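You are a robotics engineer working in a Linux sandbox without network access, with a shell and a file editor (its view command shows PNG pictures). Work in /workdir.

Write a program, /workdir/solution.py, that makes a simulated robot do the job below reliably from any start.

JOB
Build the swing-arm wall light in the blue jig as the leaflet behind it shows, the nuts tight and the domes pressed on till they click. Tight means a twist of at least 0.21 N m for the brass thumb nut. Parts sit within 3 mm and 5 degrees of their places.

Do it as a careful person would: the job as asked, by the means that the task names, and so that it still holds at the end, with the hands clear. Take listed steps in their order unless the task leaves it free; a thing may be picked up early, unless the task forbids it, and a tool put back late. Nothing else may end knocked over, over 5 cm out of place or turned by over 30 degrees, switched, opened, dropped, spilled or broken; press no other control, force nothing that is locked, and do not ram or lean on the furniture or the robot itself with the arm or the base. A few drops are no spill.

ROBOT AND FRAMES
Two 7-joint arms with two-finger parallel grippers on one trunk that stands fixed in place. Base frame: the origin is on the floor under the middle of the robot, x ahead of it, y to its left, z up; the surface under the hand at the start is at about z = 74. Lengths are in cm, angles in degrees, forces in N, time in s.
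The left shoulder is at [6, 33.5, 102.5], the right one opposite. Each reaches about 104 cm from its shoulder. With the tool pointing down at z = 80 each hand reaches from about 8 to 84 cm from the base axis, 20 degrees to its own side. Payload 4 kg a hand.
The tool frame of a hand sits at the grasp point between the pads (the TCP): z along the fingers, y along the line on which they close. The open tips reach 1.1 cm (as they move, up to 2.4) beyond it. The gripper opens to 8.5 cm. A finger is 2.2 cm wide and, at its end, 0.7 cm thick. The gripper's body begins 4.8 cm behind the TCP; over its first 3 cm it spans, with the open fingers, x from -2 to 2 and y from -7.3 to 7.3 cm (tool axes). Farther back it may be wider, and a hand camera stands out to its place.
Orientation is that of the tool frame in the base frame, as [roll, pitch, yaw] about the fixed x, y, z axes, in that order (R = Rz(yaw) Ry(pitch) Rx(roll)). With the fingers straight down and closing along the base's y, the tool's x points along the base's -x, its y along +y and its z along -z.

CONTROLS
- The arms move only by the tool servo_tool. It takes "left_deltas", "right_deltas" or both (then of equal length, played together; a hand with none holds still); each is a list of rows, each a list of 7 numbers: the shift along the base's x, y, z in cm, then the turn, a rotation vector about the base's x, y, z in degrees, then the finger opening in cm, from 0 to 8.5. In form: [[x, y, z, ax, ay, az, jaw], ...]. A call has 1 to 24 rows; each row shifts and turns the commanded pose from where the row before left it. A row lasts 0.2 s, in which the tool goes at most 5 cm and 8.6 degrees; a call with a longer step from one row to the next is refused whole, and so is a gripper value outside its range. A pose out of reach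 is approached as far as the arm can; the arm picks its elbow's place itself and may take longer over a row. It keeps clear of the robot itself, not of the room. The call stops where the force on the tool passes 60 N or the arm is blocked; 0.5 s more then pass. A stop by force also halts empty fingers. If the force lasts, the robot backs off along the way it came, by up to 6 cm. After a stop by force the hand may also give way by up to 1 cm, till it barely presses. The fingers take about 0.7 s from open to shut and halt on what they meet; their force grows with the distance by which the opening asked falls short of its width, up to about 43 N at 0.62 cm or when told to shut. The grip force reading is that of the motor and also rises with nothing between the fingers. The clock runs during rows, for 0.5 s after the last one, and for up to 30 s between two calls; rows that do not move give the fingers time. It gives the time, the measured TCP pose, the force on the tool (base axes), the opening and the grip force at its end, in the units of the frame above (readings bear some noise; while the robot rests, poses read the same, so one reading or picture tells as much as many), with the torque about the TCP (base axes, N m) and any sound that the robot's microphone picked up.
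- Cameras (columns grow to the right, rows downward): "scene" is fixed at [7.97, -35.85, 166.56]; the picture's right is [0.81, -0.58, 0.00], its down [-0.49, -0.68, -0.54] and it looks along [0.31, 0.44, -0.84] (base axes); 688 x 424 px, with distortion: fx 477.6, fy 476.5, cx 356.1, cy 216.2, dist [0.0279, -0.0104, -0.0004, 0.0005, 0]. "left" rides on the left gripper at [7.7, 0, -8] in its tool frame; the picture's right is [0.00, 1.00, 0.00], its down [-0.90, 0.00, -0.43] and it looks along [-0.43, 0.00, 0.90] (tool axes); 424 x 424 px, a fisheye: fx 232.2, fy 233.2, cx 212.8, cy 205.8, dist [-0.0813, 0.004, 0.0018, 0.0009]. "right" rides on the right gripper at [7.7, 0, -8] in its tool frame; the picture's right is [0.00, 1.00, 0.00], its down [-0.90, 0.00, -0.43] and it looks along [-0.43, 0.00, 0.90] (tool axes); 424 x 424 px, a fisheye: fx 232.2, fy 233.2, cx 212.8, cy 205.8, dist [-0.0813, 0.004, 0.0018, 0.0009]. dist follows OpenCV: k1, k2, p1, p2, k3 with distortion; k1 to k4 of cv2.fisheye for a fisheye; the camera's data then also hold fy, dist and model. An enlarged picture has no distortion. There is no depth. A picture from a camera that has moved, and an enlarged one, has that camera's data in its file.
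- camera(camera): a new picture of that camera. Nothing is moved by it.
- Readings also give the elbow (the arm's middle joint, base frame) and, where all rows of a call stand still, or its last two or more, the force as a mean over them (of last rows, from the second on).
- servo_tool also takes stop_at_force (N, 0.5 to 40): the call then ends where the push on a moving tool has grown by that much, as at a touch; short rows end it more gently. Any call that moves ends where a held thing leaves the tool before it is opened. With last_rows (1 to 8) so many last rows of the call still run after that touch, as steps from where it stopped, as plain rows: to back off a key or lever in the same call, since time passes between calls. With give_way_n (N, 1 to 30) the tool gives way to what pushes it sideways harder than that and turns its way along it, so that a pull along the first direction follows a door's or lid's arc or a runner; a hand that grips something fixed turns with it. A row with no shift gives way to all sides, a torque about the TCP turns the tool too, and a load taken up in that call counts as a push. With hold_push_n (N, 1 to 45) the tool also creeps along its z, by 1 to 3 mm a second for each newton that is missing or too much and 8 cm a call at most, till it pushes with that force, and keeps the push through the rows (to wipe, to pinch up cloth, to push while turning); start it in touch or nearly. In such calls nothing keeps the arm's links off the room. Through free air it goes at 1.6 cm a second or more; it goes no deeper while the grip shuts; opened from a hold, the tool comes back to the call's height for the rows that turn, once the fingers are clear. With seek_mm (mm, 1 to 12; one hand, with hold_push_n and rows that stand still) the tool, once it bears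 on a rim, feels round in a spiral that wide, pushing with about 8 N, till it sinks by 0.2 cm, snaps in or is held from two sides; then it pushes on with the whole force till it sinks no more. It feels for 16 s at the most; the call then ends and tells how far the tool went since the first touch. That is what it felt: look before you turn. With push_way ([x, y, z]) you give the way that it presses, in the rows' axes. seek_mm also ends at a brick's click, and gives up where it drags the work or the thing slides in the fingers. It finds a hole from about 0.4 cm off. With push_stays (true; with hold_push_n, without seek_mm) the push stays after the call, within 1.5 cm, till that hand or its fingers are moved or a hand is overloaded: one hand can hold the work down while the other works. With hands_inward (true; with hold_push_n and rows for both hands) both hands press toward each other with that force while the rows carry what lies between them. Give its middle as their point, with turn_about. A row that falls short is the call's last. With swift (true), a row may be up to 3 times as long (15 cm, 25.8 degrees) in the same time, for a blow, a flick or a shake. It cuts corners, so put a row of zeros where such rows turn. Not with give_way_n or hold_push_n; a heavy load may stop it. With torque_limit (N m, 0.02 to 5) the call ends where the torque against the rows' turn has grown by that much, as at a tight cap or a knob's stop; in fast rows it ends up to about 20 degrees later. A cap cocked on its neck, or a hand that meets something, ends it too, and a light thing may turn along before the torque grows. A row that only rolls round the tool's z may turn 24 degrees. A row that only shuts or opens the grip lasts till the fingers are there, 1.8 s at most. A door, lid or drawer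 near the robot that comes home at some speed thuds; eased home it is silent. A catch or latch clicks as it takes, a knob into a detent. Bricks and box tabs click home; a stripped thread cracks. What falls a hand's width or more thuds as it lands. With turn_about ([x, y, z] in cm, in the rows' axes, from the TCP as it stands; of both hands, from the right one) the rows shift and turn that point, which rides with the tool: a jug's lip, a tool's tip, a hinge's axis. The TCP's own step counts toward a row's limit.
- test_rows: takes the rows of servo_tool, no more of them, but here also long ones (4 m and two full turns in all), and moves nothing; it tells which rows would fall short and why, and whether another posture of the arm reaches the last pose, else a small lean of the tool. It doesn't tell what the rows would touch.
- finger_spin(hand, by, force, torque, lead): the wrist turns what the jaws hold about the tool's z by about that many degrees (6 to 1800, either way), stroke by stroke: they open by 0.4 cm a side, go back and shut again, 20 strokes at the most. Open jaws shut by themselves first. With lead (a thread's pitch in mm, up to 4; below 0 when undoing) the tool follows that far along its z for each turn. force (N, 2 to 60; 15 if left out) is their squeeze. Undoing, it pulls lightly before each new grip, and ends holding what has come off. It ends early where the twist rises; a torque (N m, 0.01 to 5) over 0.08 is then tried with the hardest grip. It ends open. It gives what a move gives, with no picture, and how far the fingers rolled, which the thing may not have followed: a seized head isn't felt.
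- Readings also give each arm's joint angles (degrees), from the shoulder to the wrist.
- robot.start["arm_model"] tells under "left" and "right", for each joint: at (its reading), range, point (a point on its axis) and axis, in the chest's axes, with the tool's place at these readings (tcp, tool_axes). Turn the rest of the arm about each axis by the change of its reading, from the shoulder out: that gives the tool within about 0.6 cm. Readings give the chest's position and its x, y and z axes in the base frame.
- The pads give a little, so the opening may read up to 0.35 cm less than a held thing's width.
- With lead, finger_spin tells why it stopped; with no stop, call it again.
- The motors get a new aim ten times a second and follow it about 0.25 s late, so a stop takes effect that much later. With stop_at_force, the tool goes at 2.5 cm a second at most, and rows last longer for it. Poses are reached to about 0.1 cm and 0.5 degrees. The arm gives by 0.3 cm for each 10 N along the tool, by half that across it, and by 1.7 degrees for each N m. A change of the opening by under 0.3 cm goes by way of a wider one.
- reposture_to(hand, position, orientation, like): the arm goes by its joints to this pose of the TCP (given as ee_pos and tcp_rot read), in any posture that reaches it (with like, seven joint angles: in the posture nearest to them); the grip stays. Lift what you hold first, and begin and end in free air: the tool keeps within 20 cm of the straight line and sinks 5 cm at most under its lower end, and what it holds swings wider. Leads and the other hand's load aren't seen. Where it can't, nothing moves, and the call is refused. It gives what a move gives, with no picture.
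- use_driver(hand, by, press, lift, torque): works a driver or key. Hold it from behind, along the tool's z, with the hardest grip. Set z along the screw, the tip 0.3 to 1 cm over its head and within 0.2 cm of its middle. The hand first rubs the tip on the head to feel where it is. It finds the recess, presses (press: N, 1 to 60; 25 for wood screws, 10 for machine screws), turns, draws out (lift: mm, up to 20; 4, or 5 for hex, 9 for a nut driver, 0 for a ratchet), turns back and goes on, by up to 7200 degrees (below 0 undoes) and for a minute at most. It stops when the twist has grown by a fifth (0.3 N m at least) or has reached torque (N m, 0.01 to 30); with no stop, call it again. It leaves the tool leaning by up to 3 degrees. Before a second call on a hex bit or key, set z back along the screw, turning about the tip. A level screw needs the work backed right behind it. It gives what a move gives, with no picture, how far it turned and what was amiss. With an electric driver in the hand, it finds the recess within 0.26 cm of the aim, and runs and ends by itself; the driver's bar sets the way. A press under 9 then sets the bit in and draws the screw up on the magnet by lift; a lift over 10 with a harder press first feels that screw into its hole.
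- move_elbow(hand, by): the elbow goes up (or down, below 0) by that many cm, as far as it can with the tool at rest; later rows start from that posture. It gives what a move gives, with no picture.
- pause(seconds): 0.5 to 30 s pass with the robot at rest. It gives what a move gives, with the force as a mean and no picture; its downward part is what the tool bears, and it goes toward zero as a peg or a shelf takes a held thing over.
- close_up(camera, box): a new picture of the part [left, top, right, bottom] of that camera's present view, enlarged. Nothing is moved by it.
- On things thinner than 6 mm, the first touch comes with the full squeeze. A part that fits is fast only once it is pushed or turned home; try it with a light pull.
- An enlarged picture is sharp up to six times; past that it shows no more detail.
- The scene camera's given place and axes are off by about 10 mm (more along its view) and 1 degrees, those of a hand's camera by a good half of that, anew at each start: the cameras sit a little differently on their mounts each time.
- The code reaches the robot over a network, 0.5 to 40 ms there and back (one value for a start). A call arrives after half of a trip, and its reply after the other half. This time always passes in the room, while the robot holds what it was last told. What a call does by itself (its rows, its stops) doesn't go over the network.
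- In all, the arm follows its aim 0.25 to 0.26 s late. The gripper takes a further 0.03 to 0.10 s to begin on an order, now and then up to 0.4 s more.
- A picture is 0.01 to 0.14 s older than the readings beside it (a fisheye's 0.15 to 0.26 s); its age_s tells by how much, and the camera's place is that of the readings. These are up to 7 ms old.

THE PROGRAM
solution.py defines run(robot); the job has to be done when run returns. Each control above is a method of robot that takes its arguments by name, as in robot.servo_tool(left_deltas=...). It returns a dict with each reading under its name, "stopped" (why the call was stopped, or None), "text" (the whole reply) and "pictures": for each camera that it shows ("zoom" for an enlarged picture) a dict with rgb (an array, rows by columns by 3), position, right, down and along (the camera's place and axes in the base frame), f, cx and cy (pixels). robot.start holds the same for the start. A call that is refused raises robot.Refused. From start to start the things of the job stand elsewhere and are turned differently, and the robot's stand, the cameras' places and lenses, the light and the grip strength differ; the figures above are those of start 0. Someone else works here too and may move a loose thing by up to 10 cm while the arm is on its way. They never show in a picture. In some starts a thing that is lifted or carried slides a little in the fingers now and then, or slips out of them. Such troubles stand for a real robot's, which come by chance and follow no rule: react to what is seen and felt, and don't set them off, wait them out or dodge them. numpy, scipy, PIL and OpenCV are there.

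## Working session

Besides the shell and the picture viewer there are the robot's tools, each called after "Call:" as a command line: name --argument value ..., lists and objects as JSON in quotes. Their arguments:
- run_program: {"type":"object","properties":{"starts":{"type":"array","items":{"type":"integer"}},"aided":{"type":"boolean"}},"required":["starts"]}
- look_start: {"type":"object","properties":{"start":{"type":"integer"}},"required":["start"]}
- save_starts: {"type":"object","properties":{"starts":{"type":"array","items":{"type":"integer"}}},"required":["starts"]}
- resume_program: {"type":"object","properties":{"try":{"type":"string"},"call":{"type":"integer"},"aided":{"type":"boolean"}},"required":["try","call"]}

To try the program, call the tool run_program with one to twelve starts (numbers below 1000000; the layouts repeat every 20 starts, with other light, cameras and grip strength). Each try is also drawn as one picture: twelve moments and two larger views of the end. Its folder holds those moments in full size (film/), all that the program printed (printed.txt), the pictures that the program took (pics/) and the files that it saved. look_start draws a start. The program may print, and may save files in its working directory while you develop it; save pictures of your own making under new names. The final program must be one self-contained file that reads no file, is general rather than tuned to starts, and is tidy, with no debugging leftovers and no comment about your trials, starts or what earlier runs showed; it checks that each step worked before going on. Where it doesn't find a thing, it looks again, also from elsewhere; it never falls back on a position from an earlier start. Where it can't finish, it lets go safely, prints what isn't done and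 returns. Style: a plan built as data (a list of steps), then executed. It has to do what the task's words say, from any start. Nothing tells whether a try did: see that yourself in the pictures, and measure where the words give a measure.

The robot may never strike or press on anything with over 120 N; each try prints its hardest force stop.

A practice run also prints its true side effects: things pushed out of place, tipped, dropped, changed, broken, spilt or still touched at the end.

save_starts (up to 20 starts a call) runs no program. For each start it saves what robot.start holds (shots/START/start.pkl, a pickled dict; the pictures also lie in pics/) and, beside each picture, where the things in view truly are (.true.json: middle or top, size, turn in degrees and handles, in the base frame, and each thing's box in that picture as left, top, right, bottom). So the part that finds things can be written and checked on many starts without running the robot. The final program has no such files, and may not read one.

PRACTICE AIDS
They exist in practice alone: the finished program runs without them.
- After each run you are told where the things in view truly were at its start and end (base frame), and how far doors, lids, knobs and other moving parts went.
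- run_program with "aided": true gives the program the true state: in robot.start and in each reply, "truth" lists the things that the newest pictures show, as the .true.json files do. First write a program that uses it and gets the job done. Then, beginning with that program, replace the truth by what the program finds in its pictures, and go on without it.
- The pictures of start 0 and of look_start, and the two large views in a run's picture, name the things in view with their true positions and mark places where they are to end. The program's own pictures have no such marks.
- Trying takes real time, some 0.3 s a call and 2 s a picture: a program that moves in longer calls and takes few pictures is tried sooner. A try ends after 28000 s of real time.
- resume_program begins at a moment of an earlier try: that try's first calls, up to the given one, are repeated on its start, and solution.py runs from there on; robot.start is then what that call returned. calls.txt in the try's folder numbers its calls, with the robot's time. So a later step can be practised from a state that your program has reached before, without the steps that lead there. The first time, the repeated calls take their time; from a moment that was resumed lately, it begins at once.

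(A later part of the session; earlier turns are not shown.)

```bash
cd /workdir; cat runs/033_start120/printed.txt; head -120 runs/033_start120/calls.txt | cut -c1-160; ls runs/033_start120/pics | head -150 | tr '\n' ' '
```

```text
put on the pivot (middle): the pivot has slipped out of the fingers
put on the pivot (middle): no pivot is seen that can be gripped and brought to its place
put on the pivot (middle): no pivot is seen that can be gripped and brought to its place
put on the pivot (middle): no pivot is seen that can be gripped and brought to its place
put on the pivot (middle): no pivot is seen that can be gripped and brought to its place
put on the pivot (middle): no pivot is seen that can be gripped and brought to its place
1 0.5 s test_rows
2 4.2 s servo_tool
3 5.8 s servo_tool
4 6.8 s pause
5 6.8 s close_up
6 9.7 s servo_tool
7 10.7 s pause
8 10.7 s close_up
9 13.7 s servo_tool
10 14.7 s pause
11 14.7 s close_up
12 17.8 s servo_tool
13 18.8 s pause
14 18.8 s close_up
15 21.9 s servo_tool
16 23.0 s pause
17 23.0 s close_up
18 23.0 s test_rows
19 27.6 s servo_tool
20 30.7 s servo_tool
21 31.7 s pause
22 31.7 s close_up
23 34.7 s servo_tool
24 35.7 s pause
25 35.7 s close_up
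26 38.6 s servo_tool
27 39.6 s pause
28 39.6 s close_up
29 42.7 s servo_tool
30 43.8 s pause
31 43.8 s close_up
32 46.9 s servo_tool
33 47.9 s pause
34 47.9 s close_up
35 55.2 s servo_tool
36 56.1 s servo_tool
37 57.1 s pause
38 57.1 s close_up
39 58.7 s servo_tool
40 59.7 s pause
41 59.7 s close_up
42 61.7 s servo_tool
43 62.7 s pause
44 62.7 s close_up
45 64.2 s servo_tool
46 65.3 s pause
47 65.3 s close_up
48 65.3 s test_rows
49 67.8 s servo_tool
50 69.7 s servo_tool
51 70.7 s pause
52 70.7 s close_up
53 72.2 s servo_tool
54 73.2 s pause
55 73.2 s close_up
56 75.9 s servo_tool
57 76.9 s pause
58 76.9 s close_up
59 78.4 s servo_tool
60 79.4 s pause
61 79.4 s close_up
62 109.4 s test_rows
63 112.9 s servo_tool
64 113.9 s pause
65 113.9 s close_up
66 115.1 s servo_tool
67 116.1 s pause
68 116.2 s close_up
69 117.3 s servo_tool
70 118.8 s servo_tool
71 122.5 s servo_tool
72 123.6 s servo_tool
73 124.5 s servo_tool
74 127.3 s servo_tool
75 128.3 s pause
76 128.3 s close_up
77 129.4 s servo_tool
78 130.1 s servo_tool
79 130.8 s servo_tool
80 131.5 s servo_tool
81 132.2 s servo_tool
82 132.9 s servo_tool
83 133.6 s servo_tool
84 135.5 s servo_tool
85 136.4 s servo_tool
86 137.7 s servo_tool
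87 138.7 s pause
88 138.7 s close_up
89 138.9 s test_rows
90 141.8 s servo_tool
91 142.8 s pause
92 142.8 s close_up
93 144.4 s servo_tool
94 145.4 s pause
95 145.5 s close_up
96 147.4 s servo_tool
97 148.1 s servo_tool
98 151.8 s servo_tool
99 152.9 s servo_tool
100 154.0 s servo_tool
101 155.9 s servo_tool
102 156.9 s pause
103 156.9 s close_up
104 157.9 s servo_tool
105 158.6 s servo_tool
106 159.3 s servo_tool
107 160.0 s servo_tool
108 160.8 s servo_tool
109 163.0 s servo_tool
110 163.9 s servo_tool
111 165.0 s servo_tool
112 166.0 s pause
113 166.0 s close_up
114 166.2 s test_rows
115 168.1 s servo_tool
116 169.1 s pause
117 169.1 s close_up
118 170.2 s servo_tool
119 171.2 s pause
120 171.2 s close_up
000_left.json 000_left.png 000_right.json 000_right.png 000_scene.json 000_scene.png 006_zoom.json 006_zoom.png 009_zoom.json 009_zoom.png 013_zoom.json 013_zoom.png 017_zoom.json 017_zoom.png 020_zoom.json 020_zoom.png 026_zoom.json 026_zoom.png 030_zoom.json 030_zoom.png 033_zoom.json 033_zoom.png 037_zoom.json 037_zoom.png 041_zoom.json 041_zoom.png 046_zoom.json 046_zoom.png 049_zoom.json 049_zoom.png 053_zoom.json 053_zoom.png 056_zoom.json 056_zoom.png 062_zoom.json 062_zoom.png 066_zoom.json 066_zoom.png 069_zoom.json 069_zoom.png 073_zoom.json 073_zoom.png 078_zoom.json 078_zoom.png 082_zoom.json 082_zoom.png 091_zoom.json 091_zoom.png 1006_zoom.json 1006_zoom.png 1009_zoom.json 1009_zoom.png 1017_zoom.json 1017_zoom.png 1027_zoom.json 1027_zoom.png 105_zoom.json 105_zoom.png 1074_zoom.json 1074_zoom.png 1078_zoom.json 1078_zoom.png 1081_zoom.json 1081_zoom.png 1088_zoom.json 1088_zoom.png 1098_zoom.json 1098_zoom.png 109_zoom.json 109_zoom.png 113_zoom.json 113_zoom.png 1146_zoom.json 1146_zoom.png 1152_zoom.json 1152_zoom.png 1155_zoom.json 1155_zoom.png 1163_zoom.json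 1163_zoom.png 1174_zoom.json 1174_zoom.png 1180_zoom.json 1180_zoom.png 1183_zoom.json 1183_zoom.png 1190_zoom.json 1190_zoom.png 1203_zoom.json 1203_zoom.png 1207_zoom.json 1207_zoom.png 1210_zoom.json 1210_zoom.png 1217_zoom.json 1217_zoom.png 1227_zoom.json 1227_zoom.png 122_zoom.json 122_zoom.png 1237_zoom.json 1237_zoom.png 133_zoom.json 133_zoom.png 137_zoom.json 137_zoom.png 140_zoom.json 140_zoom.png 150_zoom.json 150_zoom.png 153_zoom.json 153_zoom.png 156_zoom.json 156_zoom.png 160_zoom.json 160_zoom.png 165_zoom.json 165_zoom.png 168_zoom.json 168_zoom.png 172_zoom.json 172_zoom.png 175_zoom.json 175_zoom.png 178_zoom.json 178_zoom.png 184_zoom.json 184_zoom.png 187_zoom.json 187_zoom.png 190_zoom.json 190_zoom.png 193_zoom.json 193_zoom.png 197_zoom.json 197_zoom.png 200_zoom.json 200_zoom.png 205_zoom.json 205_zoom.png 208_zoom.json 208_zoom.png 224_zoom.json 224_zoom.png 227_zoom.json 227_zoom.png 230_zoom.json 230_zoom.png 233_zoom.json 233_zoom.png 
```

```bash
cd /workdir; cat dev/devtools.py; cat dev/x_drop.py; cat dev/off.py; cat src/a_kit.py
```

```text
# ---- development only
import pickle, os, sys, time as _time
_LOG = [None]
np.set_printoptions(precision=2, suppress=True, linewidth=220)
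_T0 = _time.time(); _VIEWS = [0]; _CELL = [None]
def dbg(*a):
    t = _CELL[0].reading.get("time") if _CELL[0] else 0
    n = getattr(_CELL[0].robot, "count", 0) if _CELL[0] else 0
    print("[%d %.0fs]" % (n, t), *[("%.3f" % x if isinstance(x, (float, np.floating)) else x) for x in a], flush=True, file=_LOG[0] or sys.stdout)
def notes(reply):
    skip = ("time", "left_", "right_", "chest", "left joints", "right joints")
    return " | ".join(l for l in reply["text"].split("\n") if not l.startswith(skip))
def keep_view(hand, view, shot):
    _VIEWS[0] += 1; view.number = _VIEWS[0]; view.side = hand.name
    if getattr(hand.cell.robot, "live", False):
        d = {k: v for k, v in shot.items() if k != "rgb"}
        d.update(tool=view.tool, opening=hand.read("opening"), hand=hand.name, mount=hand.mount.copy(), wood=hand.wood, call=hand.cell.robot.count, jig=hand.cell.jig, jpg=cv2.imencode(".png", shot["rgb"])[1])
        os.makedirs("v", exist_ok=True); pickle.dump(d, open("v/%03d.pkl" % view.number, "wb"))
class Recorder:
    live = True
    def __init__(self, robot):
        self.real, self.start, self.Refused, self.count, self.last_text, self.truths = robot, robot.start, robot.Refused, 0, '', []
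        self.log = open("calls.pkl", "wb"); pickle.dump(robot.start, self.log)
    def __getattr__(self, name):
        def call(**kw):
            self.count += 1
            r = getattr(self.real, name)(**kw)
            self.last_text = r['text']
            if name in ('close_up', 'camera') and 'truth' in r: self.truths.append(r['truth'])
            pickle.dump((name, kw, {k: v for k, v in r.items() if k != "pictures"}), self.log); self.log.flush()
            return r
        return call
_init = Cell.__init__
def _cell_init(self, robot):
    _init(self, robot); _CELL[0] = self
Cell.__init__ = _cell_init
def keep_fit(view, kind, frame):
    if getattr(view.hand, "cell", None) and getattr(view.hand.cell.robot, "live", False):
        pickle.dump((view.number, kind, frame), open("fits.pkl", "ab"))
_SHORT = {'short twin-rod arm':'arm','black wall bracket':'bracket','black lamp head':'lamp','flat-sided brass pivot':'pivot','red friction washer':'washer','brass thumb nut':'nut','brass dome':'dome'}
def check_survey(cell):
    T = {}
    for truth in getattr(cell.robot, "truths", [])[-8:]:
        for t in (truth["things"] if isinstance(truth, dict) else truth):
            if t["name"] in _SHORT: T[_SHORT[t["name"]], tuple(np.round(t["centre"], 1))] = t
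    if not T: return
    out = []
    for p in cell.loose:
        e = min((p.middle - np.array(c) for k, c in T if k == p.kind), key=norm, default=np.full(3, 99.))
        if norm(e) > 0.4: out.append("%s off %s q%.2f;" % (p.kind, e.round(1), p.quality))
    for k, c in T:
        if not any(p.kind == k and norm(p.middle[:2] - c[:2]) < 1.5 for p in [*cell.loose, *cell.placed.values()]): out.append("UNSEEN %s %s size %s;" % (k, np.array(c), T[k, c].get("size")))
    dbg("   vs truth:", *out)
def state_of(cell):
    P = lambda p: p and (p.kind, p.frame.tolist(), float(p.quality), bool(p.fast))
    return dict(jig=cell.jig.tolist(), loose=[P(p) for p in cell.loose], placed=[(tuple(s), P(p)) for s, p in cell.placed.items()],
                hands=[dict(mount=h.mount.tolist(), wood=h.wood.tolist(), jaw=h.jaw, aim=h.aim.tolist(), load=P(h.load), hold=None if h.hold is None else h.hold.tolist(), shoulder=h.shoulder.tolist(), lens={k: v for k, v in h.lens.items() if k != "rgb"}) for h in cell.hands])
def save_state(cell):
    if getattr(cell.robot, "live", False):
        pickle.dump((cell.robot.count, state_of(cell)), open("states.pkl", "ab"))
def restore(robot, st):
    cell = Cell.__new__(Cell); _CELL[0] = cell
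    cell.robot, cell.reading = robot, dict(robot.start)
    def P(p):
        if not p: return None
        q = Part(p[0], np.array(p[1]), p[2]); q.fast = p[3]; return q
    cell.clicks, cell.setbacks = 0, []
    cell.jig = np.array(st["jig"]); cell.loose = [P(p) for p in st["loose"]]; cell.placed = {next(o for o in SLOTS if tuple(o[:2]) == tuple(s[:2])): P(p) for s, p in st["placed"]}
    cell.hands = []; cell.begun = set(cell.placed)
    for d, name, side in zip(st["hands"], ("left", "right"), (1, -1)):
        h = Hand.__new__(Hand); h.cell, h.name, h.side = cell, name, side
        for k in ("mount", "wood", "aim", "shoulder"): setattr(h, k, np.array(d[k]))
        h.jaw, h.load, h.hold = d["jaw"], P(d["load"]), d["hold"] and np.array(d["hold"])
        h.site = h.load and SITES[h.load.kind]; h.lens = dict(d["lens"], rgb=np.zeros((424, 424, 3), np.uint8)); cell.hands.append(h)
    if "time" not in cell.reading: cell.reading = robot.real.pause(seconds=0.5); robot.count += 1
    for k, v in st.get("extra", {}).items(): setattr(cell, k, v)
    return cell
if "run" in globals():
    _run = run
    def run(robot):
        rec = Recorder(robot); _LOG[0] = open("log.txt", "w")
        if "RESUME" in globals():
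            rec.count = RESUME[0]; _VIEWS[0] = 500
            globals().get("resumed", work)(restore(rec, RESUME[1]))
        else:
            _run(rec)
        print("real time %.0f s, cpu %.0f s, %d views" % (_time.time() - _T0, _time.process_time(), _VIEWS[0]))
DROP_KINDS = ["pivot", "arm", "lamp", "washer", "bracket", "nut", "dome"]
_insert, _travel, _lower, _DROP = insert, Hand.travel, lower, {}
def insert(cell, hand, slot):
    if "rng" not in _DROP:
        p = np.array(cell.hands[0].lens["position"])
        rng = _DROP["rng"] = np.random.default_rng(int(abs(p @ [100, 1000, 10])) + int(cell.jig[2, 3] * 1e4) % 97)
        _DROP["slots"] = [rng.choice([i for i, s in enumerate(SLOTS) if s.kind == k]) for k in rng.choice(DROP_KINDS, 4, replace=False)]
        dbg("DROPS planned", [SLOTS[i][:2] for i in _DROP["slots"]])
    if SLOTS.index(slot) in _DROP["slots"]:
        _DROP["slots"].remove(SLOTS.index(slot)); _DROP["late" if _DROP["rng"].random() < 0.35 else "now"] = True
    return _insert(cell, hand, slot)
def _lose(hand, rows):
    load, hand.load = hand.load, None
    try: hand.play(rows)
    except Trouble as why: dbg("   (drop)", why)
    dbg("DROPPED", load.kind, "at", apply(inverse(hand.cell.jig), hand.tool[:3, 3]))
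    raise Trouble(f"the {load.kind} was dropped on purpose")
def lower(hand, seat, force=6):
    if not _DROP.pop("late", False):
        return _lower(hand, seat, force)
    rng = _DROP["rng"]
    hand.move(shifted(hand.aim, [*rng.normal(0, 0.35, 2), rng.uniform(0, 1.5)]))
    dbg("LATE")
    _lose(hand, [[0, 0, 0.2, 0, 0, 0, min(hand.read("opening") + 1.0, 8.5)]] * 4)
def travel(self, goal):
    if not (self.load and _DROP.pop("now", False)):
        return _travel(self, goal)
    frames = []
    self.move = lambda *f, stride=0: frames.extend(f)
    _travel(self, goal); del self.move
    rows = self.rows_through(frames, 3.5)
    k = max(int(len(rows) * _DROP["rng"].uniform(0.05, 1.0)), 1)
    wide = min(self.read("opening") + 1.0, 8.5)
    _lose(self, rows[:k] + [r[:6] + [wide] for r in (rows[k:] + [[0.0] * 7] * 4)[:4]])
Hand.travel = travel
import sys,glob,json,types
exec(open('/workdir/dev/lib.py').read())
def loadv(f,hands=None):
    d=pickle.load(open(f,'rb')); d['rgb']=cv2.imdecode(d['jpg'],1)
    h=types.SimpleNamespace(mount=d['mount'],wood=d.get('wood'),name=d['hand']) if hands is None else hands[d['hand']]
    v=View(d,h); v.tool=d['tool']; v.given=v.tool@CAMERA; v.blockers=[(gripper(d['opening']),v.tool)]; v.d=d; v.side=d['hand']; v.name=f; v.number=int(f[-7:-4]); return v
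def draw(v,items,k=1,label=None,cols=None):
    im=cv2.resize((255*(v.rgb[:,:,::-1]/255.)**0.8).astype(np.uint8),None,fx=k,fy=k,interpolation=cv2.INTER_CUBIC if k>=1 else cv2.INTER_AREA)
    for n,(s,T) in enumerate(items):
        i=s.edges_seen_from(apply(inverse(T),v.eye))
        for q in v.project(apply(T,s.points[i])):
            if abs(q).max()<5000: cv2.circle(im,tuple(int(x) for x in np.round(((q+.5)*k-.5)*16)),int(9*max(k,1)),(cols[n] if cols else (0,255,0)),-1,cv2.LINE_AA,4)
    cv2.putText(im,label or str(v.number),(3,14),0,.45,(0,0,255),1)
    return im
def sheet(ims,cols,name='v'):
    ims=list(ims)
    while len(ims)%cols: ims.append(ims[0]*0)
    cv2.imwrite('/workdir/view/%s.png'%name,np.vstack([np.hstack(ims[i:i+cols]) for i in range(0,len(ims),cols)]))
def calls(run):
    f=open(run+'/calls.pkl','rb'); out=[]
    try:
        while 1: out.append(pickle.load(f))
    except EOFError: return out
SHORT={'short twin-rod arm':'arm','black wall bracket':'bracket','black lamp head':'lamp','flat-sided brass pivot':'pivot','red friction washer':'washer','brass thumb nut':'nut','brass dome':'dome'}
def start_truth(run):
    s=int(run.rstrip('/').split('start')[1])%20; T={}
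    for c in ('scene','left','right'):
        for t in json.load(open(f'/workdir/shots/{s}/pics/000_{c}.true.json'))['things']: T[(SHORT[t['name']],tuple(t['centre']))]=t
    return T
def true_jig(run):
    w=max((k[1] for k in start_truth(run) if k[0]=='washer'),key=lambda c:c[1]); return pose([w[0]+19.5,w[1]-18.5,75.2])
def setwood(vs,jig):
    g=apply(jig,[(x,y,0) for x in np.arange(-22,9,1.) for y in np.arange(-39,40,1.) if not(-9.5<x and abs(y)<22)])
    for side in('left','right'):
        c=[]
        for v in vs:
            if v.side==side:
                q=v.project(g); q=q[v.inside(q)].round().astype(int); c.append(v.rgb[q[:,1],q[:,0]])
        for v in vs:
            if v.side==side: v.hand.wood=np.median(np.vstack(c),0)
def fits(run):
    F=[];f=open(run+'/fits.pkl','rb')
    try:
        while 1: F.append(pickle.load(f))
    except EOFError: return F


# ---------------------------------------------------------------- the kit (its measures in cm)

EYE_RADIUS, ARM_HALF, WASHER_HALF, NUT_HALF, NUT_LEAD = 2.3, 9.5, 0.2, 0.65, 0.15
BASE_HEIGHT, PIVOT_HEIGHT, DOME_HEIGHT = 0.6, 6.23, 2.2
BOARD_HEIGHT, PLATE_TOP, POCKET_FLOOR, POCKET_RIM = 1.2, 1.2, 2.62, 3.16
ROUND = ("washer", "nut", "dome")
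SLOPES = {"lamp": -9, "bracket": -12}
FORKS = {"left": (0.8, 17.22), "right": (1.0, -17.22)}
POCKETS = {"left": (-5.0, 17.22), "middle": (3.0, 0.0), "right": (-5.0, -17.22)}


def disc(radius, half, x=0.0):
    return lathe([(-half, radius), (half, radius)], (x, 0, 0))


def bore(half, radius=0.6, x=0.0):
    return [((x, 0, side * half), side * Z, radius) for side in (-1, 1)]


def ridge(centre, along, half_length, half_width, heights):
    """A wall with a bevelled top; heights are those of its foot, its shoulder and its crest."""
    across = np.cross(Z, along)
    return np.array([np.add(centre, end * half_length * along + side * width * across + height * Z)
                     for end in (-1, 1) for side in (-1, 1)
                     for width, height in zip((half_width, half_width, 0.09), heights)])


def jig_solids():
    """The jig's origin is on the board under it; x points away from the robot."""
    solids = [box((-8.46, 7.95), (-20.97, 20.97), (0, PLATE_TOP))]
    for x, y in POCKETS.values():
        solids.append(box((x - 2.48, x + 2.48), (y - 2.99, y + 2.99), (PLATE_TOP, POCKET_FLOOR)))
        for side in (-1, 1):
            solids.append(ridge((x, y + side * 2.74, 0), X, 2.48, 0.25, (POCKET_FLOOR, 2.87, POCKET_RIM)))
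            solids.append(ridge((x + side * 2.23, y, 0), Y, 2.99, 0.25, (POCKET_FLOOR, 2.87, POCKET_RIM)))
    for x, y, half, heights in ((0.8, 17.2, 1.38, (5.78, 6.37, 6.87)), (1.0, -17.2, 2.18, (2.71, 4.19, 4.66))):
        solids.append(box((x - 0.49, x + 0.49), (y - half, y + half), (PLATE_TOP, heights[0])))
        solids += [ridge((x, y + side * (half - 0.34), 0), X, 0.49, 0.34, heights) for side in (-1, 1)]
    return [(OTHER, solid) for solid in solids]


def peg_solids():
    """The wooden pegs and the rest on the board, in the jig's frame."""
    solids = [box((-4.5, -3.5), (-36, -34), (0, 1.2))]
    for x, y, height in ((-10, -35, 1.6), (-9, 35, 1.9), *((-19.5, y, 1.2) for y in (3.9, 11.2, 18.5))):
        solids.append(lathe([(0, 1.4), (height, 1.4)], (x, y, 0), sides=12))
        solids.append(lathe([(height, 0.42), (height + 0.85, 0.42)], (x, y, 0), sides=8))
    return [(OTHER, solid) for solid in solids]


def pivot_solids():
    arc = np.linspace(-1, 1, 11) * np.arcsin(1.85 / 2.36)
    base = np.array([(2.36 * np.sin(a), side * 2.36 * np.cos(a), z)
                     for a in arc for side in (-1, 1) for z in (0, BASE_HEIGHT)])
    stud = lathe([(BASE_HEIGHT, 0.495), (PIVOT_HEIGHT - 0.24, 0.495), (PIVOT_HEIGHT, 0.3)], sides=20)
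    return [(BRASS, base), (OTHER, stud)]


def turned_along_x(colour, *profile, y=0.0, sides=36):
    return colour, lathe(profile, (0, y, 0), X, sides)


JIG = Shape(jig_solids())
PEGS = Shape(peg_solids(), spacing=1.0)
BOARD = Shape([(OTHER, box((-23, 9), (-40, 40), (-BOARD_HEIGHT, 0)))], spacing=1.0)
# The table, the leaflet behind the jig and the cabinet at the table's right end.
TABLE = Shape([(OTHER, box((-45, 45), (-80, 80), (-6, -BOARD_HEIGHT))),
               (OTHER, np.vstack([box((15, 30), (-45, 45), [-BOARD_HEIGHT]), box((22, 30), (-45, 45), [35])])),
               (OTHER, box((-80, -15), (-110, -57), (-6, 27)))], spacing=20)
EYE = Shape([(BLACK, disc(EYE_RADIUS, 0.86))], bore(0.86), spacing=0.2)
SOCKET = Shape([(BRASS, lathe([(0, 1.76), (0.02, 1.76)]))], spacing=0.2)
SHAPES = {
    "pivot": Shape(pivot_solids()),
    "washer": Shape([(RED, disc(2.0, WASHER_HALF - 0.04))], bore(WASHER_HALF - 0.04, 0.63)),
    "nut": Shape([(BRASS, lathe([(-0.65, 1.31), (-0.55, 1.4), (0.55, 1.4), (0.65, 1.31)]))], bore(NUT_HALF, 0.53)),
    "dome": Shape([(BRASS, lathe([(0, 2.3), (1.2, 2.3), (1.65, 2.05), (1.95, 1.6), (DOME_HEIGHT, 0.87)]))],
                  [((0, 0, 0), -Z, 1.76)]),
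    "arm": Shape([(BLACK, disc(EYE_RADIUS, 0.86, -ARM_HALF)), (BLACK, disc(2.9, 0.86, ARM_HALF)),
                  *(turned_along_x(BLACK, (-8.2, 0.44), (7.5, 0.44), y=y, sides=12) for y in (-1.36, 1.36))],
                 bore(0.86, x=-ARM_HALF) + bore(0.86, x=ARM_HALF)),
    "lamp": Shape([(BLACK, disc(EYE_RADIUS, 0.86)), turned_along_x(BRASS, (2.2, 0.6), (3.58, 0.6), sides=20),
                   turned_along_x(BRASS, (3.58, 0.89), (4.12, 1.39), (7.61, 1.39)),
                   turned_along_x(BLACK, (7.61, 1.56), (11.96, 2.8))], bore(0.86)),
    "bracket": Shape([(BLACK, disc(EYE_RADIUS, 0.86)), turned_along_x(BRASS, (2.2, 0.59), (7.6, 0.59), sides=20),
                      turned_along_x(BLACK, (7.5, 1.0), (7.72, 2.45), (7.9, 2.7), (8.2, 2.8), (8.72, 2.79))],
                     bore(0.86)),
}
```

```bash
cd /workdir; cat src/d_hand.py
```

```text
# ---------------------------------------------------------------- hands

DOWN = np.diag([-1.0, 1.0, -1.0])
CAMERA = pose((7.7, 0, -8), turn((0, -25.47, 0)) @ turn((0, 0, 90)))
WIDE_OPEN, CLEAR_HEIGHT = 8.5, 11.8


class Trouble(Exception):
    """Something did not go as planned."""


class OutOfReach(Trouble):
    """The arm came to the end of a joint's range, or too near to the robot itself."""


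def tool_axes(yaw, lean=(0, 0, 0)):
    """Fingers down, turned by yaw about the vertical, then leaned by a level rotation vector."""
    return turn(lean) @ turn(yaw * Z) @ DOWN


def yaw_and_lean(axes):
    lean = turn_onto(-Z, axes[:, 2])
    return heading((turn(-lean) @ axes @ DOWN)[:, 0]), lean


def lean_of(tool):
    return 180 - tilt(tool)


def tip_depth(opening):
    """How far the fingertips reach beyond the TCP."""
    return np.sqrt(5.71 ** 2 - (3.76 - (WIDE_OPEN - opening) / 2) ** 2) - 3.24


class Hand:
    def __init__(self, cell, name, side):
        self.cell, self.name, self.side = cell, name, side
        self.shoulder = np.array(cell.robot.start["arm_model"][name]["point"][1]) + cell.reading["chest position"]
        self.lens = cell.robot.start["pictures"][name]
        self.mount, self.wood = np.zeros(6), None
        self.jaw = WIDE_OPEN
        self.aim = self.tool
        self.load = self.site = self.hold = None

    def read(self, what):
        return self.cell.reading[f"{self.name}_{what}"]

    @property
    def tool(self):
        return pose(self.read("ee_pos"), Rotation.from_euler("xyz", self.read("tcp_rot"), degrees=True).as_matrix())

    def easy_yaw(self, place):
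        """The yaw at which the last joint stands in the middle of its range."""
        return heading(place - self.shoulder) + 180 * self.side

    def wrist_turn(self, frame):
        return wrapped(yaw_and_lean(frame[:3, :3])[0] - self.easy_yaw(frame[:3, 3]))

    def upright(self, place, wrist=0.0):
        return pose(place, tool_axes(self.easy_yaw(place) + wrist))

    def aimed_yaw(self):
        """The yaw of the aim, counted the way round that the last joint has gone."""
        guess = self.easy_yaw(self.aim[:3, 3]) - self.side * self.read("joint angles")[6]
        return guess + wrapped(yaw_and_lean(self.aim[:3, :3])[0] - guess)

    def may_reach(self, frame):
        """A quick test of reach and of the joints' ranges."""
        wrist = frame[:3, 3] - 30.95 * frame[:3, 2] - self.shoulder
        reach, level = norm(wrist), norm(wrist[:2])
        if not (26 < reach < 71.5 and level > 14 and wrist[0] > 8):
            return False
        rise = np.arctan2(wrist[2], level) - np.arccos((reach ** 2 + 31.4 ** 2 - 42.1 ** 2) / (2 * reach * 31.4))
        return angle_between(np.r_[unit(wrist[:2]) * np.cos(rise), np.sin(rise)], frame[:3, 2]) < 110

    @property
    def twisted(self):
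        """Whether the shoulder stands the other way round, where its first joint soon comes to its end."""
        first, second = self.read("joint angles")[:2]
        return abs(first) > 90 or second < -15

    def poses_through(self, frames, stride, swing=8.4):
        """Poses along straight lines from the aim; the wrist turns the way round that its last joint allows."""
        poses, yaw, lean = [self.aim], self.aimed_yaw(), yaw_and_lean(self.aim[:3, :3])[1]
        for frame in frames:
            new_yaw, new_lean = yaw_and_lean(frame[:3, :3])
            here, easy = poses[-1][:3, 3], self.easy_yaw(frame[:3, 3])
            new_yaw = yaw + wrapped(new_yaw - yaw)
            if abs(new_yaw - easy) > (180 if abs(new_yaw - yaw) > 20 else 200):
                new_yaw = easy + wrapped(new_yaw - easy)
            shift, spin, bend = frame[:3, 3] - here, new_yaw - yaw, new_lean - lean
            count = int(np.ceil(max(norm(shift) / stride, (abs(spin) + norm(bend)) / swing) - 1e-6))
            poses += [pose(here + k * shift, tool_axes(yaw + k * spin, lean + k * bend))
                      for k in np.linspace(0, 1, count + 1)[1:]]
            yaw, lean = new_yaw, new_lean
        return poses

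    def rows_through(self, frames, stride, swing=8.4):
        poses = self.poses_through(frames, stride, swing)
        return [np.r_[b[:3, 3] - a[:3, 3], turn_vector(b[:3, :3] @ a[:3, :3].T), self.jaw].tolist()
                for a, b in zip(poses, poses[1:])]

    def can_go(self, *frames):
        rows = self.rows_through(frames, 50, 60)[:24]
        with contextlib.suppress(Trouble):
            return "fall short" not in self.cell.call("test_rows", **{f"{self.name}_deltas": rows})["text"]
        return False

    def play(self, rows, **options):
        """Runs the rows; tells whether the force or torque that the options name ended them."""
        for first in range(0, len(rows), 24):
            batch = rows[first:first + 24]
            stop = self.cell.call("servo_tool", **{f"{self.name}_deltas": batch}, **options)["stopped"]
            for row in batch:
                self.aim = pose(self.aim[:3, 3] + row[:3], turn(row[3:6]) @ self.aim[:3, :3])
            shift, swing = self.error(self.aim)
            short = norm(shift) > 1.5 or norm(swing) > 4
            if stop or short:
                self.aim = self.tool
                dbg("   short:", self.name, shift, swing, self.read("joint angles"), notes(self.cell.reading)[:150])  #D
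            if self.load is not None and (self.read("opening") < 0.3 or "left the tool" in str(stop)):
                kind, self.load = self.load.kind, None
                raise Trouble(f"the {kind} has slipped out of the fingers")
            if stop and not options:
                raise Trouble(stop)
            if stop or (short and "torque_limit" in options):
                return True
            if short:
                raise OutOfReach(f"the {self.name} hand fell short")
        return False

    def error(self, frame):
        tool = self.tool
        return frame[:3, 3] - tool[:3, 3], turn_vector(frame[:3, :3] @ tool[:3, :3].T)

    def move(self, *frames, stride=4.8):
        self.play(self.rows_through(frames, stride))

    def travel(self, goal):
        """Up, across and down: the empty hand goes over all parts, a load just clears what stands on its way."""
        shift, swing = self.error(goal)
        if self.load is None and norm(shift[:2]) < 1.5 and norm(swing) < 8:
            self.move(goal)
            return
        poses = np.array(self.poses_through([goal], 4.2 if self.load is None else 2.5))
        heights, count = poses[:, 2, 3].copy(), np.arange(len(poses))
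        if self.load is None:
            lowest = np.array([apply(frame, gripper(self.jaw).corners)[:, 2].min() for frame in poses])
            needed = heights + np.maximum(self.cell.jig[2, 3] + CLEAR_HEIGHT - lowest, 0)
        else:
            body = np.vstack([gripper(self.read("opening")).points, apply(self.hold, self.load.shape.points)])
            points = np.array([apply(frame, body) for frame in poses])
            needed = heights + (self.cell.skyline(points) - points[..., 2]).max(1) + 1.5 + self.load.shape.radius / 4
            needed[[0, -1]] = np.maximum(needed, heights)[[0, -1]]
        poses[:, 2, 3] = (needed - 2.0 * np.abs(count - count[:, None])).max(1)
        frames, leaning = [*poses, goal], max(lean_of(self.aim), lean_of(goal)) > 35
        size = 4 if leaning else len(frames)
        for first in range(0, len(frames), size):
            self.move(*frames[first:first + size], stride=4.8 if self.load is None else 3.5)
            self.raise_elbow()

    def raise_elbow(self):
        """Keeps the elbow from swinging out and down, where it could meet the furniture."""
        _, aside, up = self.read("elbow") - self.shoulder
        if aside * self.side > 15 and up < 22:
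            with contextlib.suppress(Trouble):
                self.cell.call("move_elbow", hand=self.name, by=15)
            dbg("   elbow", self.name, aside, up, "->", self.read("elbow") - self.shoulder)  #D

    def unwind(self, frame):
        """Goes to that pose by the joints, into the usual posture with the elbow up."""
        first, last = -self.side * heading(frame[:3, 3] - self.shoulder), -self.side * self.wrist_turn(frame)
        angles = Rotation.from_matrix(frame[:3, :3]).as_euler("xyz", degrees=True)
        self.cell.call("reposture_to", hand=self.name, position=frame[:3, 3].tolist(), orientation=angles.tolist(),
                       like=[float(first), 20, 0, 90, 0, 70, float(last)])
        self.aim = self.tool

    def settle(self, frame, within=0.06, heights=(0,)):
        """Goes to a pose close by, through these heights over it; each step takes out the error left by the last."""
        self.move(shifted(frame, heights[0] * Z), stride=2.0)
        for height in (*heights[1:], 0, 0, 0):
            shift, swing = self.error(shifted(frame, height * Z))
            if norm(shift * [1, 1, 0.4]) < within and norm(swing) < 0.5:
                break
            shift *= [0.7, 0.7, 1.0 if shift[2] < -0.15 else 0.7]
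            self.move(pose(self.aim[:3, 3] + shift, turn(0.7 * swing) @ self.aim[:3, :3]))
        dbg("   settled", *self.error(frame))  #D

    def feel(self, way, distance, force, stride=0.3):
        """Goes that far, the last bit slowly, or till it meets something; tells how far it got."""
        start = self.tool[:3, 3]
        slow = min(distance, 0.9)
        count = int(np.ceil((distance - slow) / stride))
        steps = [(distance - slow) / max(count, 1)] * count + [slow / 6] * 6
        self.play([[*(step * way), 0, 0, 0, self.jaw] for step in steps], stop_at_force=force)
        return (self.tool[:3, 3] - start) @ way

    def roll(self, to, **options):
        """Turns the upright tool till the wrist's turn is that angle; tells whether a torque stopped it."""
        by = self.easy_yaw(self.aim[:3, 3]) + to - self.aimed_yaw()
        count = int(np.ceil(abs(by) / 23.9))
        return self.play([[0, 0, 0, *(-by / count * self.aim[:3, 2]), self.jaw] for _ in range(count)], **options)

    def set_jaw(self, opening):
        self.jaw = float(np.clip(opening, 0, WIDE_OPEN))
        self.play([[0, 0, 0, 0, 0, 0, self.jaw]])

    def viewpoint(self, point, distance, wrist=0.0, lean=(0, 0, 0), off=15.0):
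        """The tool's pose with the camera that far from the point, which lies off degrees from the fingers' line."""
        axes = tool_axes(self.easy_yaw(point) + wrist, lean)
        return pose(point - axes @ (CAMERA[:3, 3] + distance * turn(-off * Y)[:, 2]), axes)

    def look_from(self, frame, points=None, margin=1.0):
        """A view from that pose, or from as near to it as the arm comes."""
        self.jaw = WIDE_OPEN
        with contextlib.suppress(OutOfReach):
            self.travel(frame)
        return self.picture(points, margin)

    def picture(self, points=None, margin=1.0):
        """A new view, enlarged so that it just holds the points; the whole picture if none are given."""
        self.cell.call("pause", seconds=0.5)
        if points is None:
            shot = self.cell.call("camera", camera=self.name)["pictures"][self.name]
        else:
            whole = View(self.lens, self)
            whole.given = self.tool @ CAMERA
            pixels = whole.project(points)
            pad = margin * whole.scale(np.mean(points, axis=0))
            low, high = np.maximum(pixels.min(0) - pad, 8), np.minimum(pixels.max(0) + pad, whole.size - 8)
            if (high - low).min() < 8:
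                return self.picture()
            half = max((high - low).max() / 2, 34)
            middle = np.clip((low + high) / 2, half, whole.size - half)
            window = [int(round(value)) for value in (*(middle - half), *(middle + half))]
            shot = self.cell.call("close_up", camera=self.name, box=window)["pictures"]["zoom"]
        view = View(shot, self)
        view.tool = pose(self.tool[:3, 3], view.given[:3, :3] @ CAMERA[:3, :3].T)
        view.given = view.tool @ CAMERA
        view.blockers = [(gripper(self.read("opening")), view.tool)]
        keep_view(self, view, shot)  #D
        return view


@functools.lru_cache(maxsize=None)
def gripper_at(tenths):
    half, tip = tenths / 20, tip_depth(tenths / 10)
    solids = [box((-2, 2), (-3.8, 3.8), (-7.8, -4.8)), box((-3.8, 3.8), (-3.8, 3.8), (-16, -7.8)),
              box((-4.6, 4.6), (-4.6, 4.6), (-35, -16)), box((3.8, 10.5), (-2.5, 2.5), (-13, -8.3))]
    for side in (-1, 1):
        solids.append(box((-1.1, 1.1), (side * half, side * (half + 0.75)), (tip - 3.8, tip)))
        solids.append(np.array([(x * wide, side * y, z) for x in (-1, 1) for wide, y, z in (
            (1.1, half + 0.75, tip - 1.0), (1.4, half + 2.4, tip - 4.2), (2.0, half + 3.1, tip - 6.5),
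            (2.0, min(half + 4.5, 7.3), -7.8), (2.0, 1.0, -7.8), (2.0, max(half - 1.6, 0.3), tip - 6.0),
            (1.4, half, tip - 3.8))]))
    return Shape([(BLACK, solid) for solid in solids], spacing=0.6)


def gripper(opening):
    return gripper_at(int(round(10 * np.clip(opening, 0, WIDE_OPEN))))
```

```bash
cd /workdir; ls -lt dev | head -14; cat dev/st.py; echo ------; cat dev/u6.py; echo -----; cat dev/r4.py; echo ----; sed -n 120,330p runs/033_start120/calls.txt | awk '{printf "%s %s %s; ", $1,$2,$4}'; nproc
```

```text
total 520
-rw-r--r-- 1 agent agent  94388 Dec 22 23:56 final_032.py
-rw-r--r-- 1 agent agent   1061 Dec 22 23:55 u6.py
-rw-r--r-- 1 agent agent   1008 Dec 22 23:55 u5.py
-rw-r--r-- 1 agent agent 102649 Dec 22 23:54 lib.py
-rw-r--r-- 1 agent agent   1075 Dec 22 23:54 u4.py
-rw-r--r-- 1 agent agent   1078 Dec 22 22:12 u3.py
-rw-r--r-- 1 agent agent   1086 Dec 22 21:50 u2.py
-rw-r--r-- 1 agent agent   5353 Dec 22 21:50 devtools.py
-rw-r--r-- 1 agent agent   1582 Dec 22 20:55 ep.py
-rw-r--r-- 1 agent agent    299 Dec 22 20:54 u1.py
-rw-r--r-- 1 agent agent   1841 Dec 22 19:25 x_drop.py
-rw-r--r-- 1 agent agent    809 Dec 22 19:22 vf.py
-rw-r--r-- 1 agent agent    160 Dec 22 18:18 x_plain.py
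exec(open('/workdir/dev/off.py').read())
def states(run):
    f=open('/workdir/runs/'+run+'/states.pkl','rb'); S=[]
    try:
        while 1: S.append(pickle.load(f))
    except EOFError: return S
def cell_at(run,index=-1):
    c,st=states(run)[index]; C=calls('/workdir/runs/'+run)
    start=dict(C[0]); start.update({k:v for k,v in C[c][2].items()}) if 'time' in C[c][2] else None
    return restore(types.SimpleNamespace(start=start),st)
------
exec(open('/workdir/dev/off.py').read())
import re
from collections import defaultdict
N=defaultdict(list)
for run in sorted(glob.glob('runs/'+sys.argv[1]+'*')):
    held={int(m[1]) for m in re.finditer(r'held (\d+) ',open(run+'/log.txt').read())}; F={}
    f=open(run+'/fits.pkl','rb')
    try:
        while 1: n,k,T=pickle.load(f); F.setdefault(n,(k,T))
    except EOFError: pass
    for n in sorted(held):
        k,fr=F[n]; S=SHAPES[k]; v=loadv(run+'/v/%03d.pkl'%n); q0=agreement([v],S,fr)
        if q0<0.6: continue
        about=v.tool@pose(apply(inverse(v.tool)@fr,SITES[k].point))
        g=best_fit([v],S,[nudged(about,[0,0,s,0,0,0])@inverse(about)@fr for s in (0,0.45,0.9)],(0.5,0.1,0.4,3,4 if k=='dome' else 8,5),(0.5,*FINE),about)
        q=agreement([v],S,g); ch=inverse(about)@g@inverse(fr)@about; N[k].append((q0,q,ch[2,3]))
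        if abs(ch[2,3])>0.15 : print(run[5:],n,k,'%.2f>%.2f z%.2f p%.1f'%(q0,q,ch[2,3],turn_vector(ch[:3,:3])[1]),flush=True)
for k,a in N.items(): print(k,len(a),np.percentile(a,[10,50,90],axis=0).T.round(2).tolist())
-----
exec(open('/workdir/dev/ep.py').read())
# r4.py RUN[:i,j] ... : replay recorded surveys against the truth
import io
for a in sys.argv[1:]:
    run,_,idx=a.partition(':'); E=episodes(run)
    for i in ([int(x) for x in idx.split(',')] if idx else range(len(E))):
        cell=episode(run,E[i]); _LOG[0]=io.StringIO(); t=_time.process_time(); out=[]
        def closer(p):
            ok=any(k==p.kind and norm(p.middle-c)<1.2 for k,c in cell.T); out.append('[closer %s %s %.2f %s]'%(p.kind,p.middle.round(0),p.quality,ok)); p.quality=0.7 if ok else 0.2
        cell.look_closer=closer; cell.survey()
        for p in cell.loose:
            e=min((p.middle-c for k,c in cell.T if k==p.kind),key=norm,default=np.full(3,99.))
            if norm(e)>0.45 or p.quality<0.63: out.append('%s off %s q%.2f t%.0f'%(p.kind,e.round(1),p.quality,tilt(p.frame)))
        for k,c in cell.T:
            if not any(p.kind==k and norm(p.middle-c)<1.5 for p in cell.loose): out.append('UNSEEN %s %s'%(k,c))
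        print(run,i,'passes %d (was %d)'%(_LOG[0].getvalue().count('missing'),len(E[i])),'%.0fs'%(_time.process_time()-t),*out,flush=True)
----
120 171.2 close_up; 121 172.3 servo_tool; 122 175.9 servo_tool; 123 177.0 servo_tool; 124 177.9 servo_tool; 125 180.0 servo_tool; 126 183.3 servo_tool; 127 184.3 pause; 128 184.3 close_up; 129 187.1 servo_tool; 130 188.1 pause; 131 188.1 close_up; 132 190.8 servo_tool; 133 191.9 pause; 134 191.9 close_up; 135 196.4 servo_tool; 136 197.4 pause; 137 197.5 close_up; 138 197.5 test_rows; 139 199.4 servo_tool; 140 202.0 servo_tool; 141 203.0 pause; 142 203.0 close_up; 143 204.3 servo_tool; 144 205.4 pause; 145 205.4 close_up; 146 206.7 servo_tool; 147 207.7 pause; 148 207.7 close_up; 149 209.6 servo_tool; 150 210.6 pause; 151 210.6 close_up; 152 213.0 servo_tool; 153 214.0 pause; 154 214.0 close_up; 155 214.1 test_rows; 156 216.6 servo_tool; 157 218.5 servo_tool; 158 219.5 pause; 159 219.5 close_up; 160 221.0 servo_tool; 161 222.0 pause; 162 222.0 close_up; 163 224.8 servo_tool; 164 225.8 pause; 165 225.8 close_up; 166 227.3 servo_tool; 167 228.3 pause; 168 228.3 close_up; 169 260.8 servo_tool; 170 261.8 pause; 171 261.8 close_up; 172 264.6 servo_tool; 173 265.6 pause; 174 265.6 close_up; 175 274.6 test_rows; 176 279.0 servo_tool; 177 280.0 pause; 178 280.0 close_up; 179 281.2 servo_tool; 180 282.2 pause; 181 282.2 close_up; 182 283.2 servo_tool; 183 283.9 servo_tool; 184 284.6 servo_tool; 185 287.4 servo_tool; 186 288.5 servo_tool; 187 289.4 servo_tool; 188 294.7 servo_tool; 189 295.6 servo_tool; 190 298.7 servo_tool; 191 300.1 servo_tool; 192 301.4 servo_tool; 193 304.7 servo_tool; 194 305.7 pause; 195 305.7 close_up; 196 307.0 servo_tool; 197 308.0 pause; 198 308.1 close_up; 199 310.7 servo_tool; 200 311.7 pause; 201 311.7 close_up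; 202 314.0 servo_tool; 203 315.0 pause; 204 315.0 close_up; 205 315.1 test_rows; 206 317.1 servo_tool; 207 320.0 servo_tool; 208 321.0 pause; 209 321.0 close_up; 210 322.4 servo_tool; 211 323.4 pause; 212 323.4 close_up; 213 325.4 servo_tool; 214 326.4 pause; 215 326.4 close_up; 216 328.1 servo_tool; 217 329.1 pause; 218 329.1 close_up; 219 359.1 test_rows; 220 361.0 servo_tool; 221 362.7 servo_tool; 222 363.7 pause; 223 363.7 close_up; 224 366.4 servo_tool; 225 367.4 pause; 226 367.5 close_up; 227 376.4 servo_tool; 228 377.6 servo_tool; 229 381.4 servo_tool; 230 382.4 pause; 231 382.4 close_up; 232 385.1 servo_tool; 233 386.2 pause; 234 386.2 close_up; 235 389.0 servo_tool; 236 390.0 pause; 237 390.0 close_up; 238 394.6 servo_tool; 239 395.6 pause; 240 395.6 close_up; 241 395.7 test_rows; 242 397.4 servo_tool; 243 400.6 servo_tool; 244 401.6 pause; 245 401.7 close_up; 246 403.8 servo_tool; 247 404.8 pause; 248 404.8 close_up; 249 406.1 servo_tool; 250 407.1 pause; 251 407.1 close_up; 252 409.2 servo_tool; 253 410.2 pause; 254 410.2 close_up; 255 412.5 servo_tool; 256 413.5 pause; 257 413.5 close_up; 258 413.5 test_rows; 259 416.1 servo_tool; 260 418.0 servo_tool; 261 419.0 pause; 262 419.0 close_up; 263 420.4 servo_tool; 264 421.4 pause; 265 421.4 close_up; 266 424.0 servo_tool; 267 425.0 pause; 268 425.1 close_up; 269 427.3 servo_tool; 270 428.3 pause; 271 428.3 close_up; 272 460.8 servo_tool; 273 461.8 pause; 274 461.8 close_up; 275 464.6 servo_tool; 276 465.6 pause; 277 465.6 close_up; 278 472.5 servo_tool; 279 473.6 servo_tool; 280 477.4 servo_tool; 281 478.4 pause; 282 478.4 close_up; 283 481.1 servo_tool; 284 482.1 pause; 285 482.2 close_up; 286 484.9 servo_tool; 287 485.9 pause; 288 485.9 close_up; 289 490.5 servo_tool; 290 491.5 pause; 291 491.5 close_up; 292 491.6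 test_rows; 293 493.5 servo_tool; 294 496.1 servo_tool; 295 497.1 pause; 296 497.2 close_up; 297 498.5 servo_tool; 298 499.5 pause; 299 499.5 close_up; 300 500.9 servo_tool; 301 501.9 pause; 302 501.9 close_up; 303 504.0 servo_tool; 304 505.0 pause; 305 505.0 close_up; 306 506.5 servo_tool; 307 507.5 pause; 308 507.5 close_up; 309 507.6 test_rows; 310 509.3 servo_tool; 311 511.2 servo_tool; 312 512.2 pause; 313 512.2 close_up; 314 513.5 servo_tool; 315 514.5 pause; 316 514.6 close_up; 317 517.2 servo_tool; 318 518.2 pause; 319 518.3 close_up; 320 520.5 servo_tool; 321 521.5 pause; 322 521.5 close_up; 323 554.0 servo_tool; 324 555.0 pause; 325 555.0 close_up; 326 557.8 servo_tool; 327 558.8 pause; 328 558.8 close_up; 329 565.4 servo_tool; 330 566.6 servo_tool; 2
```

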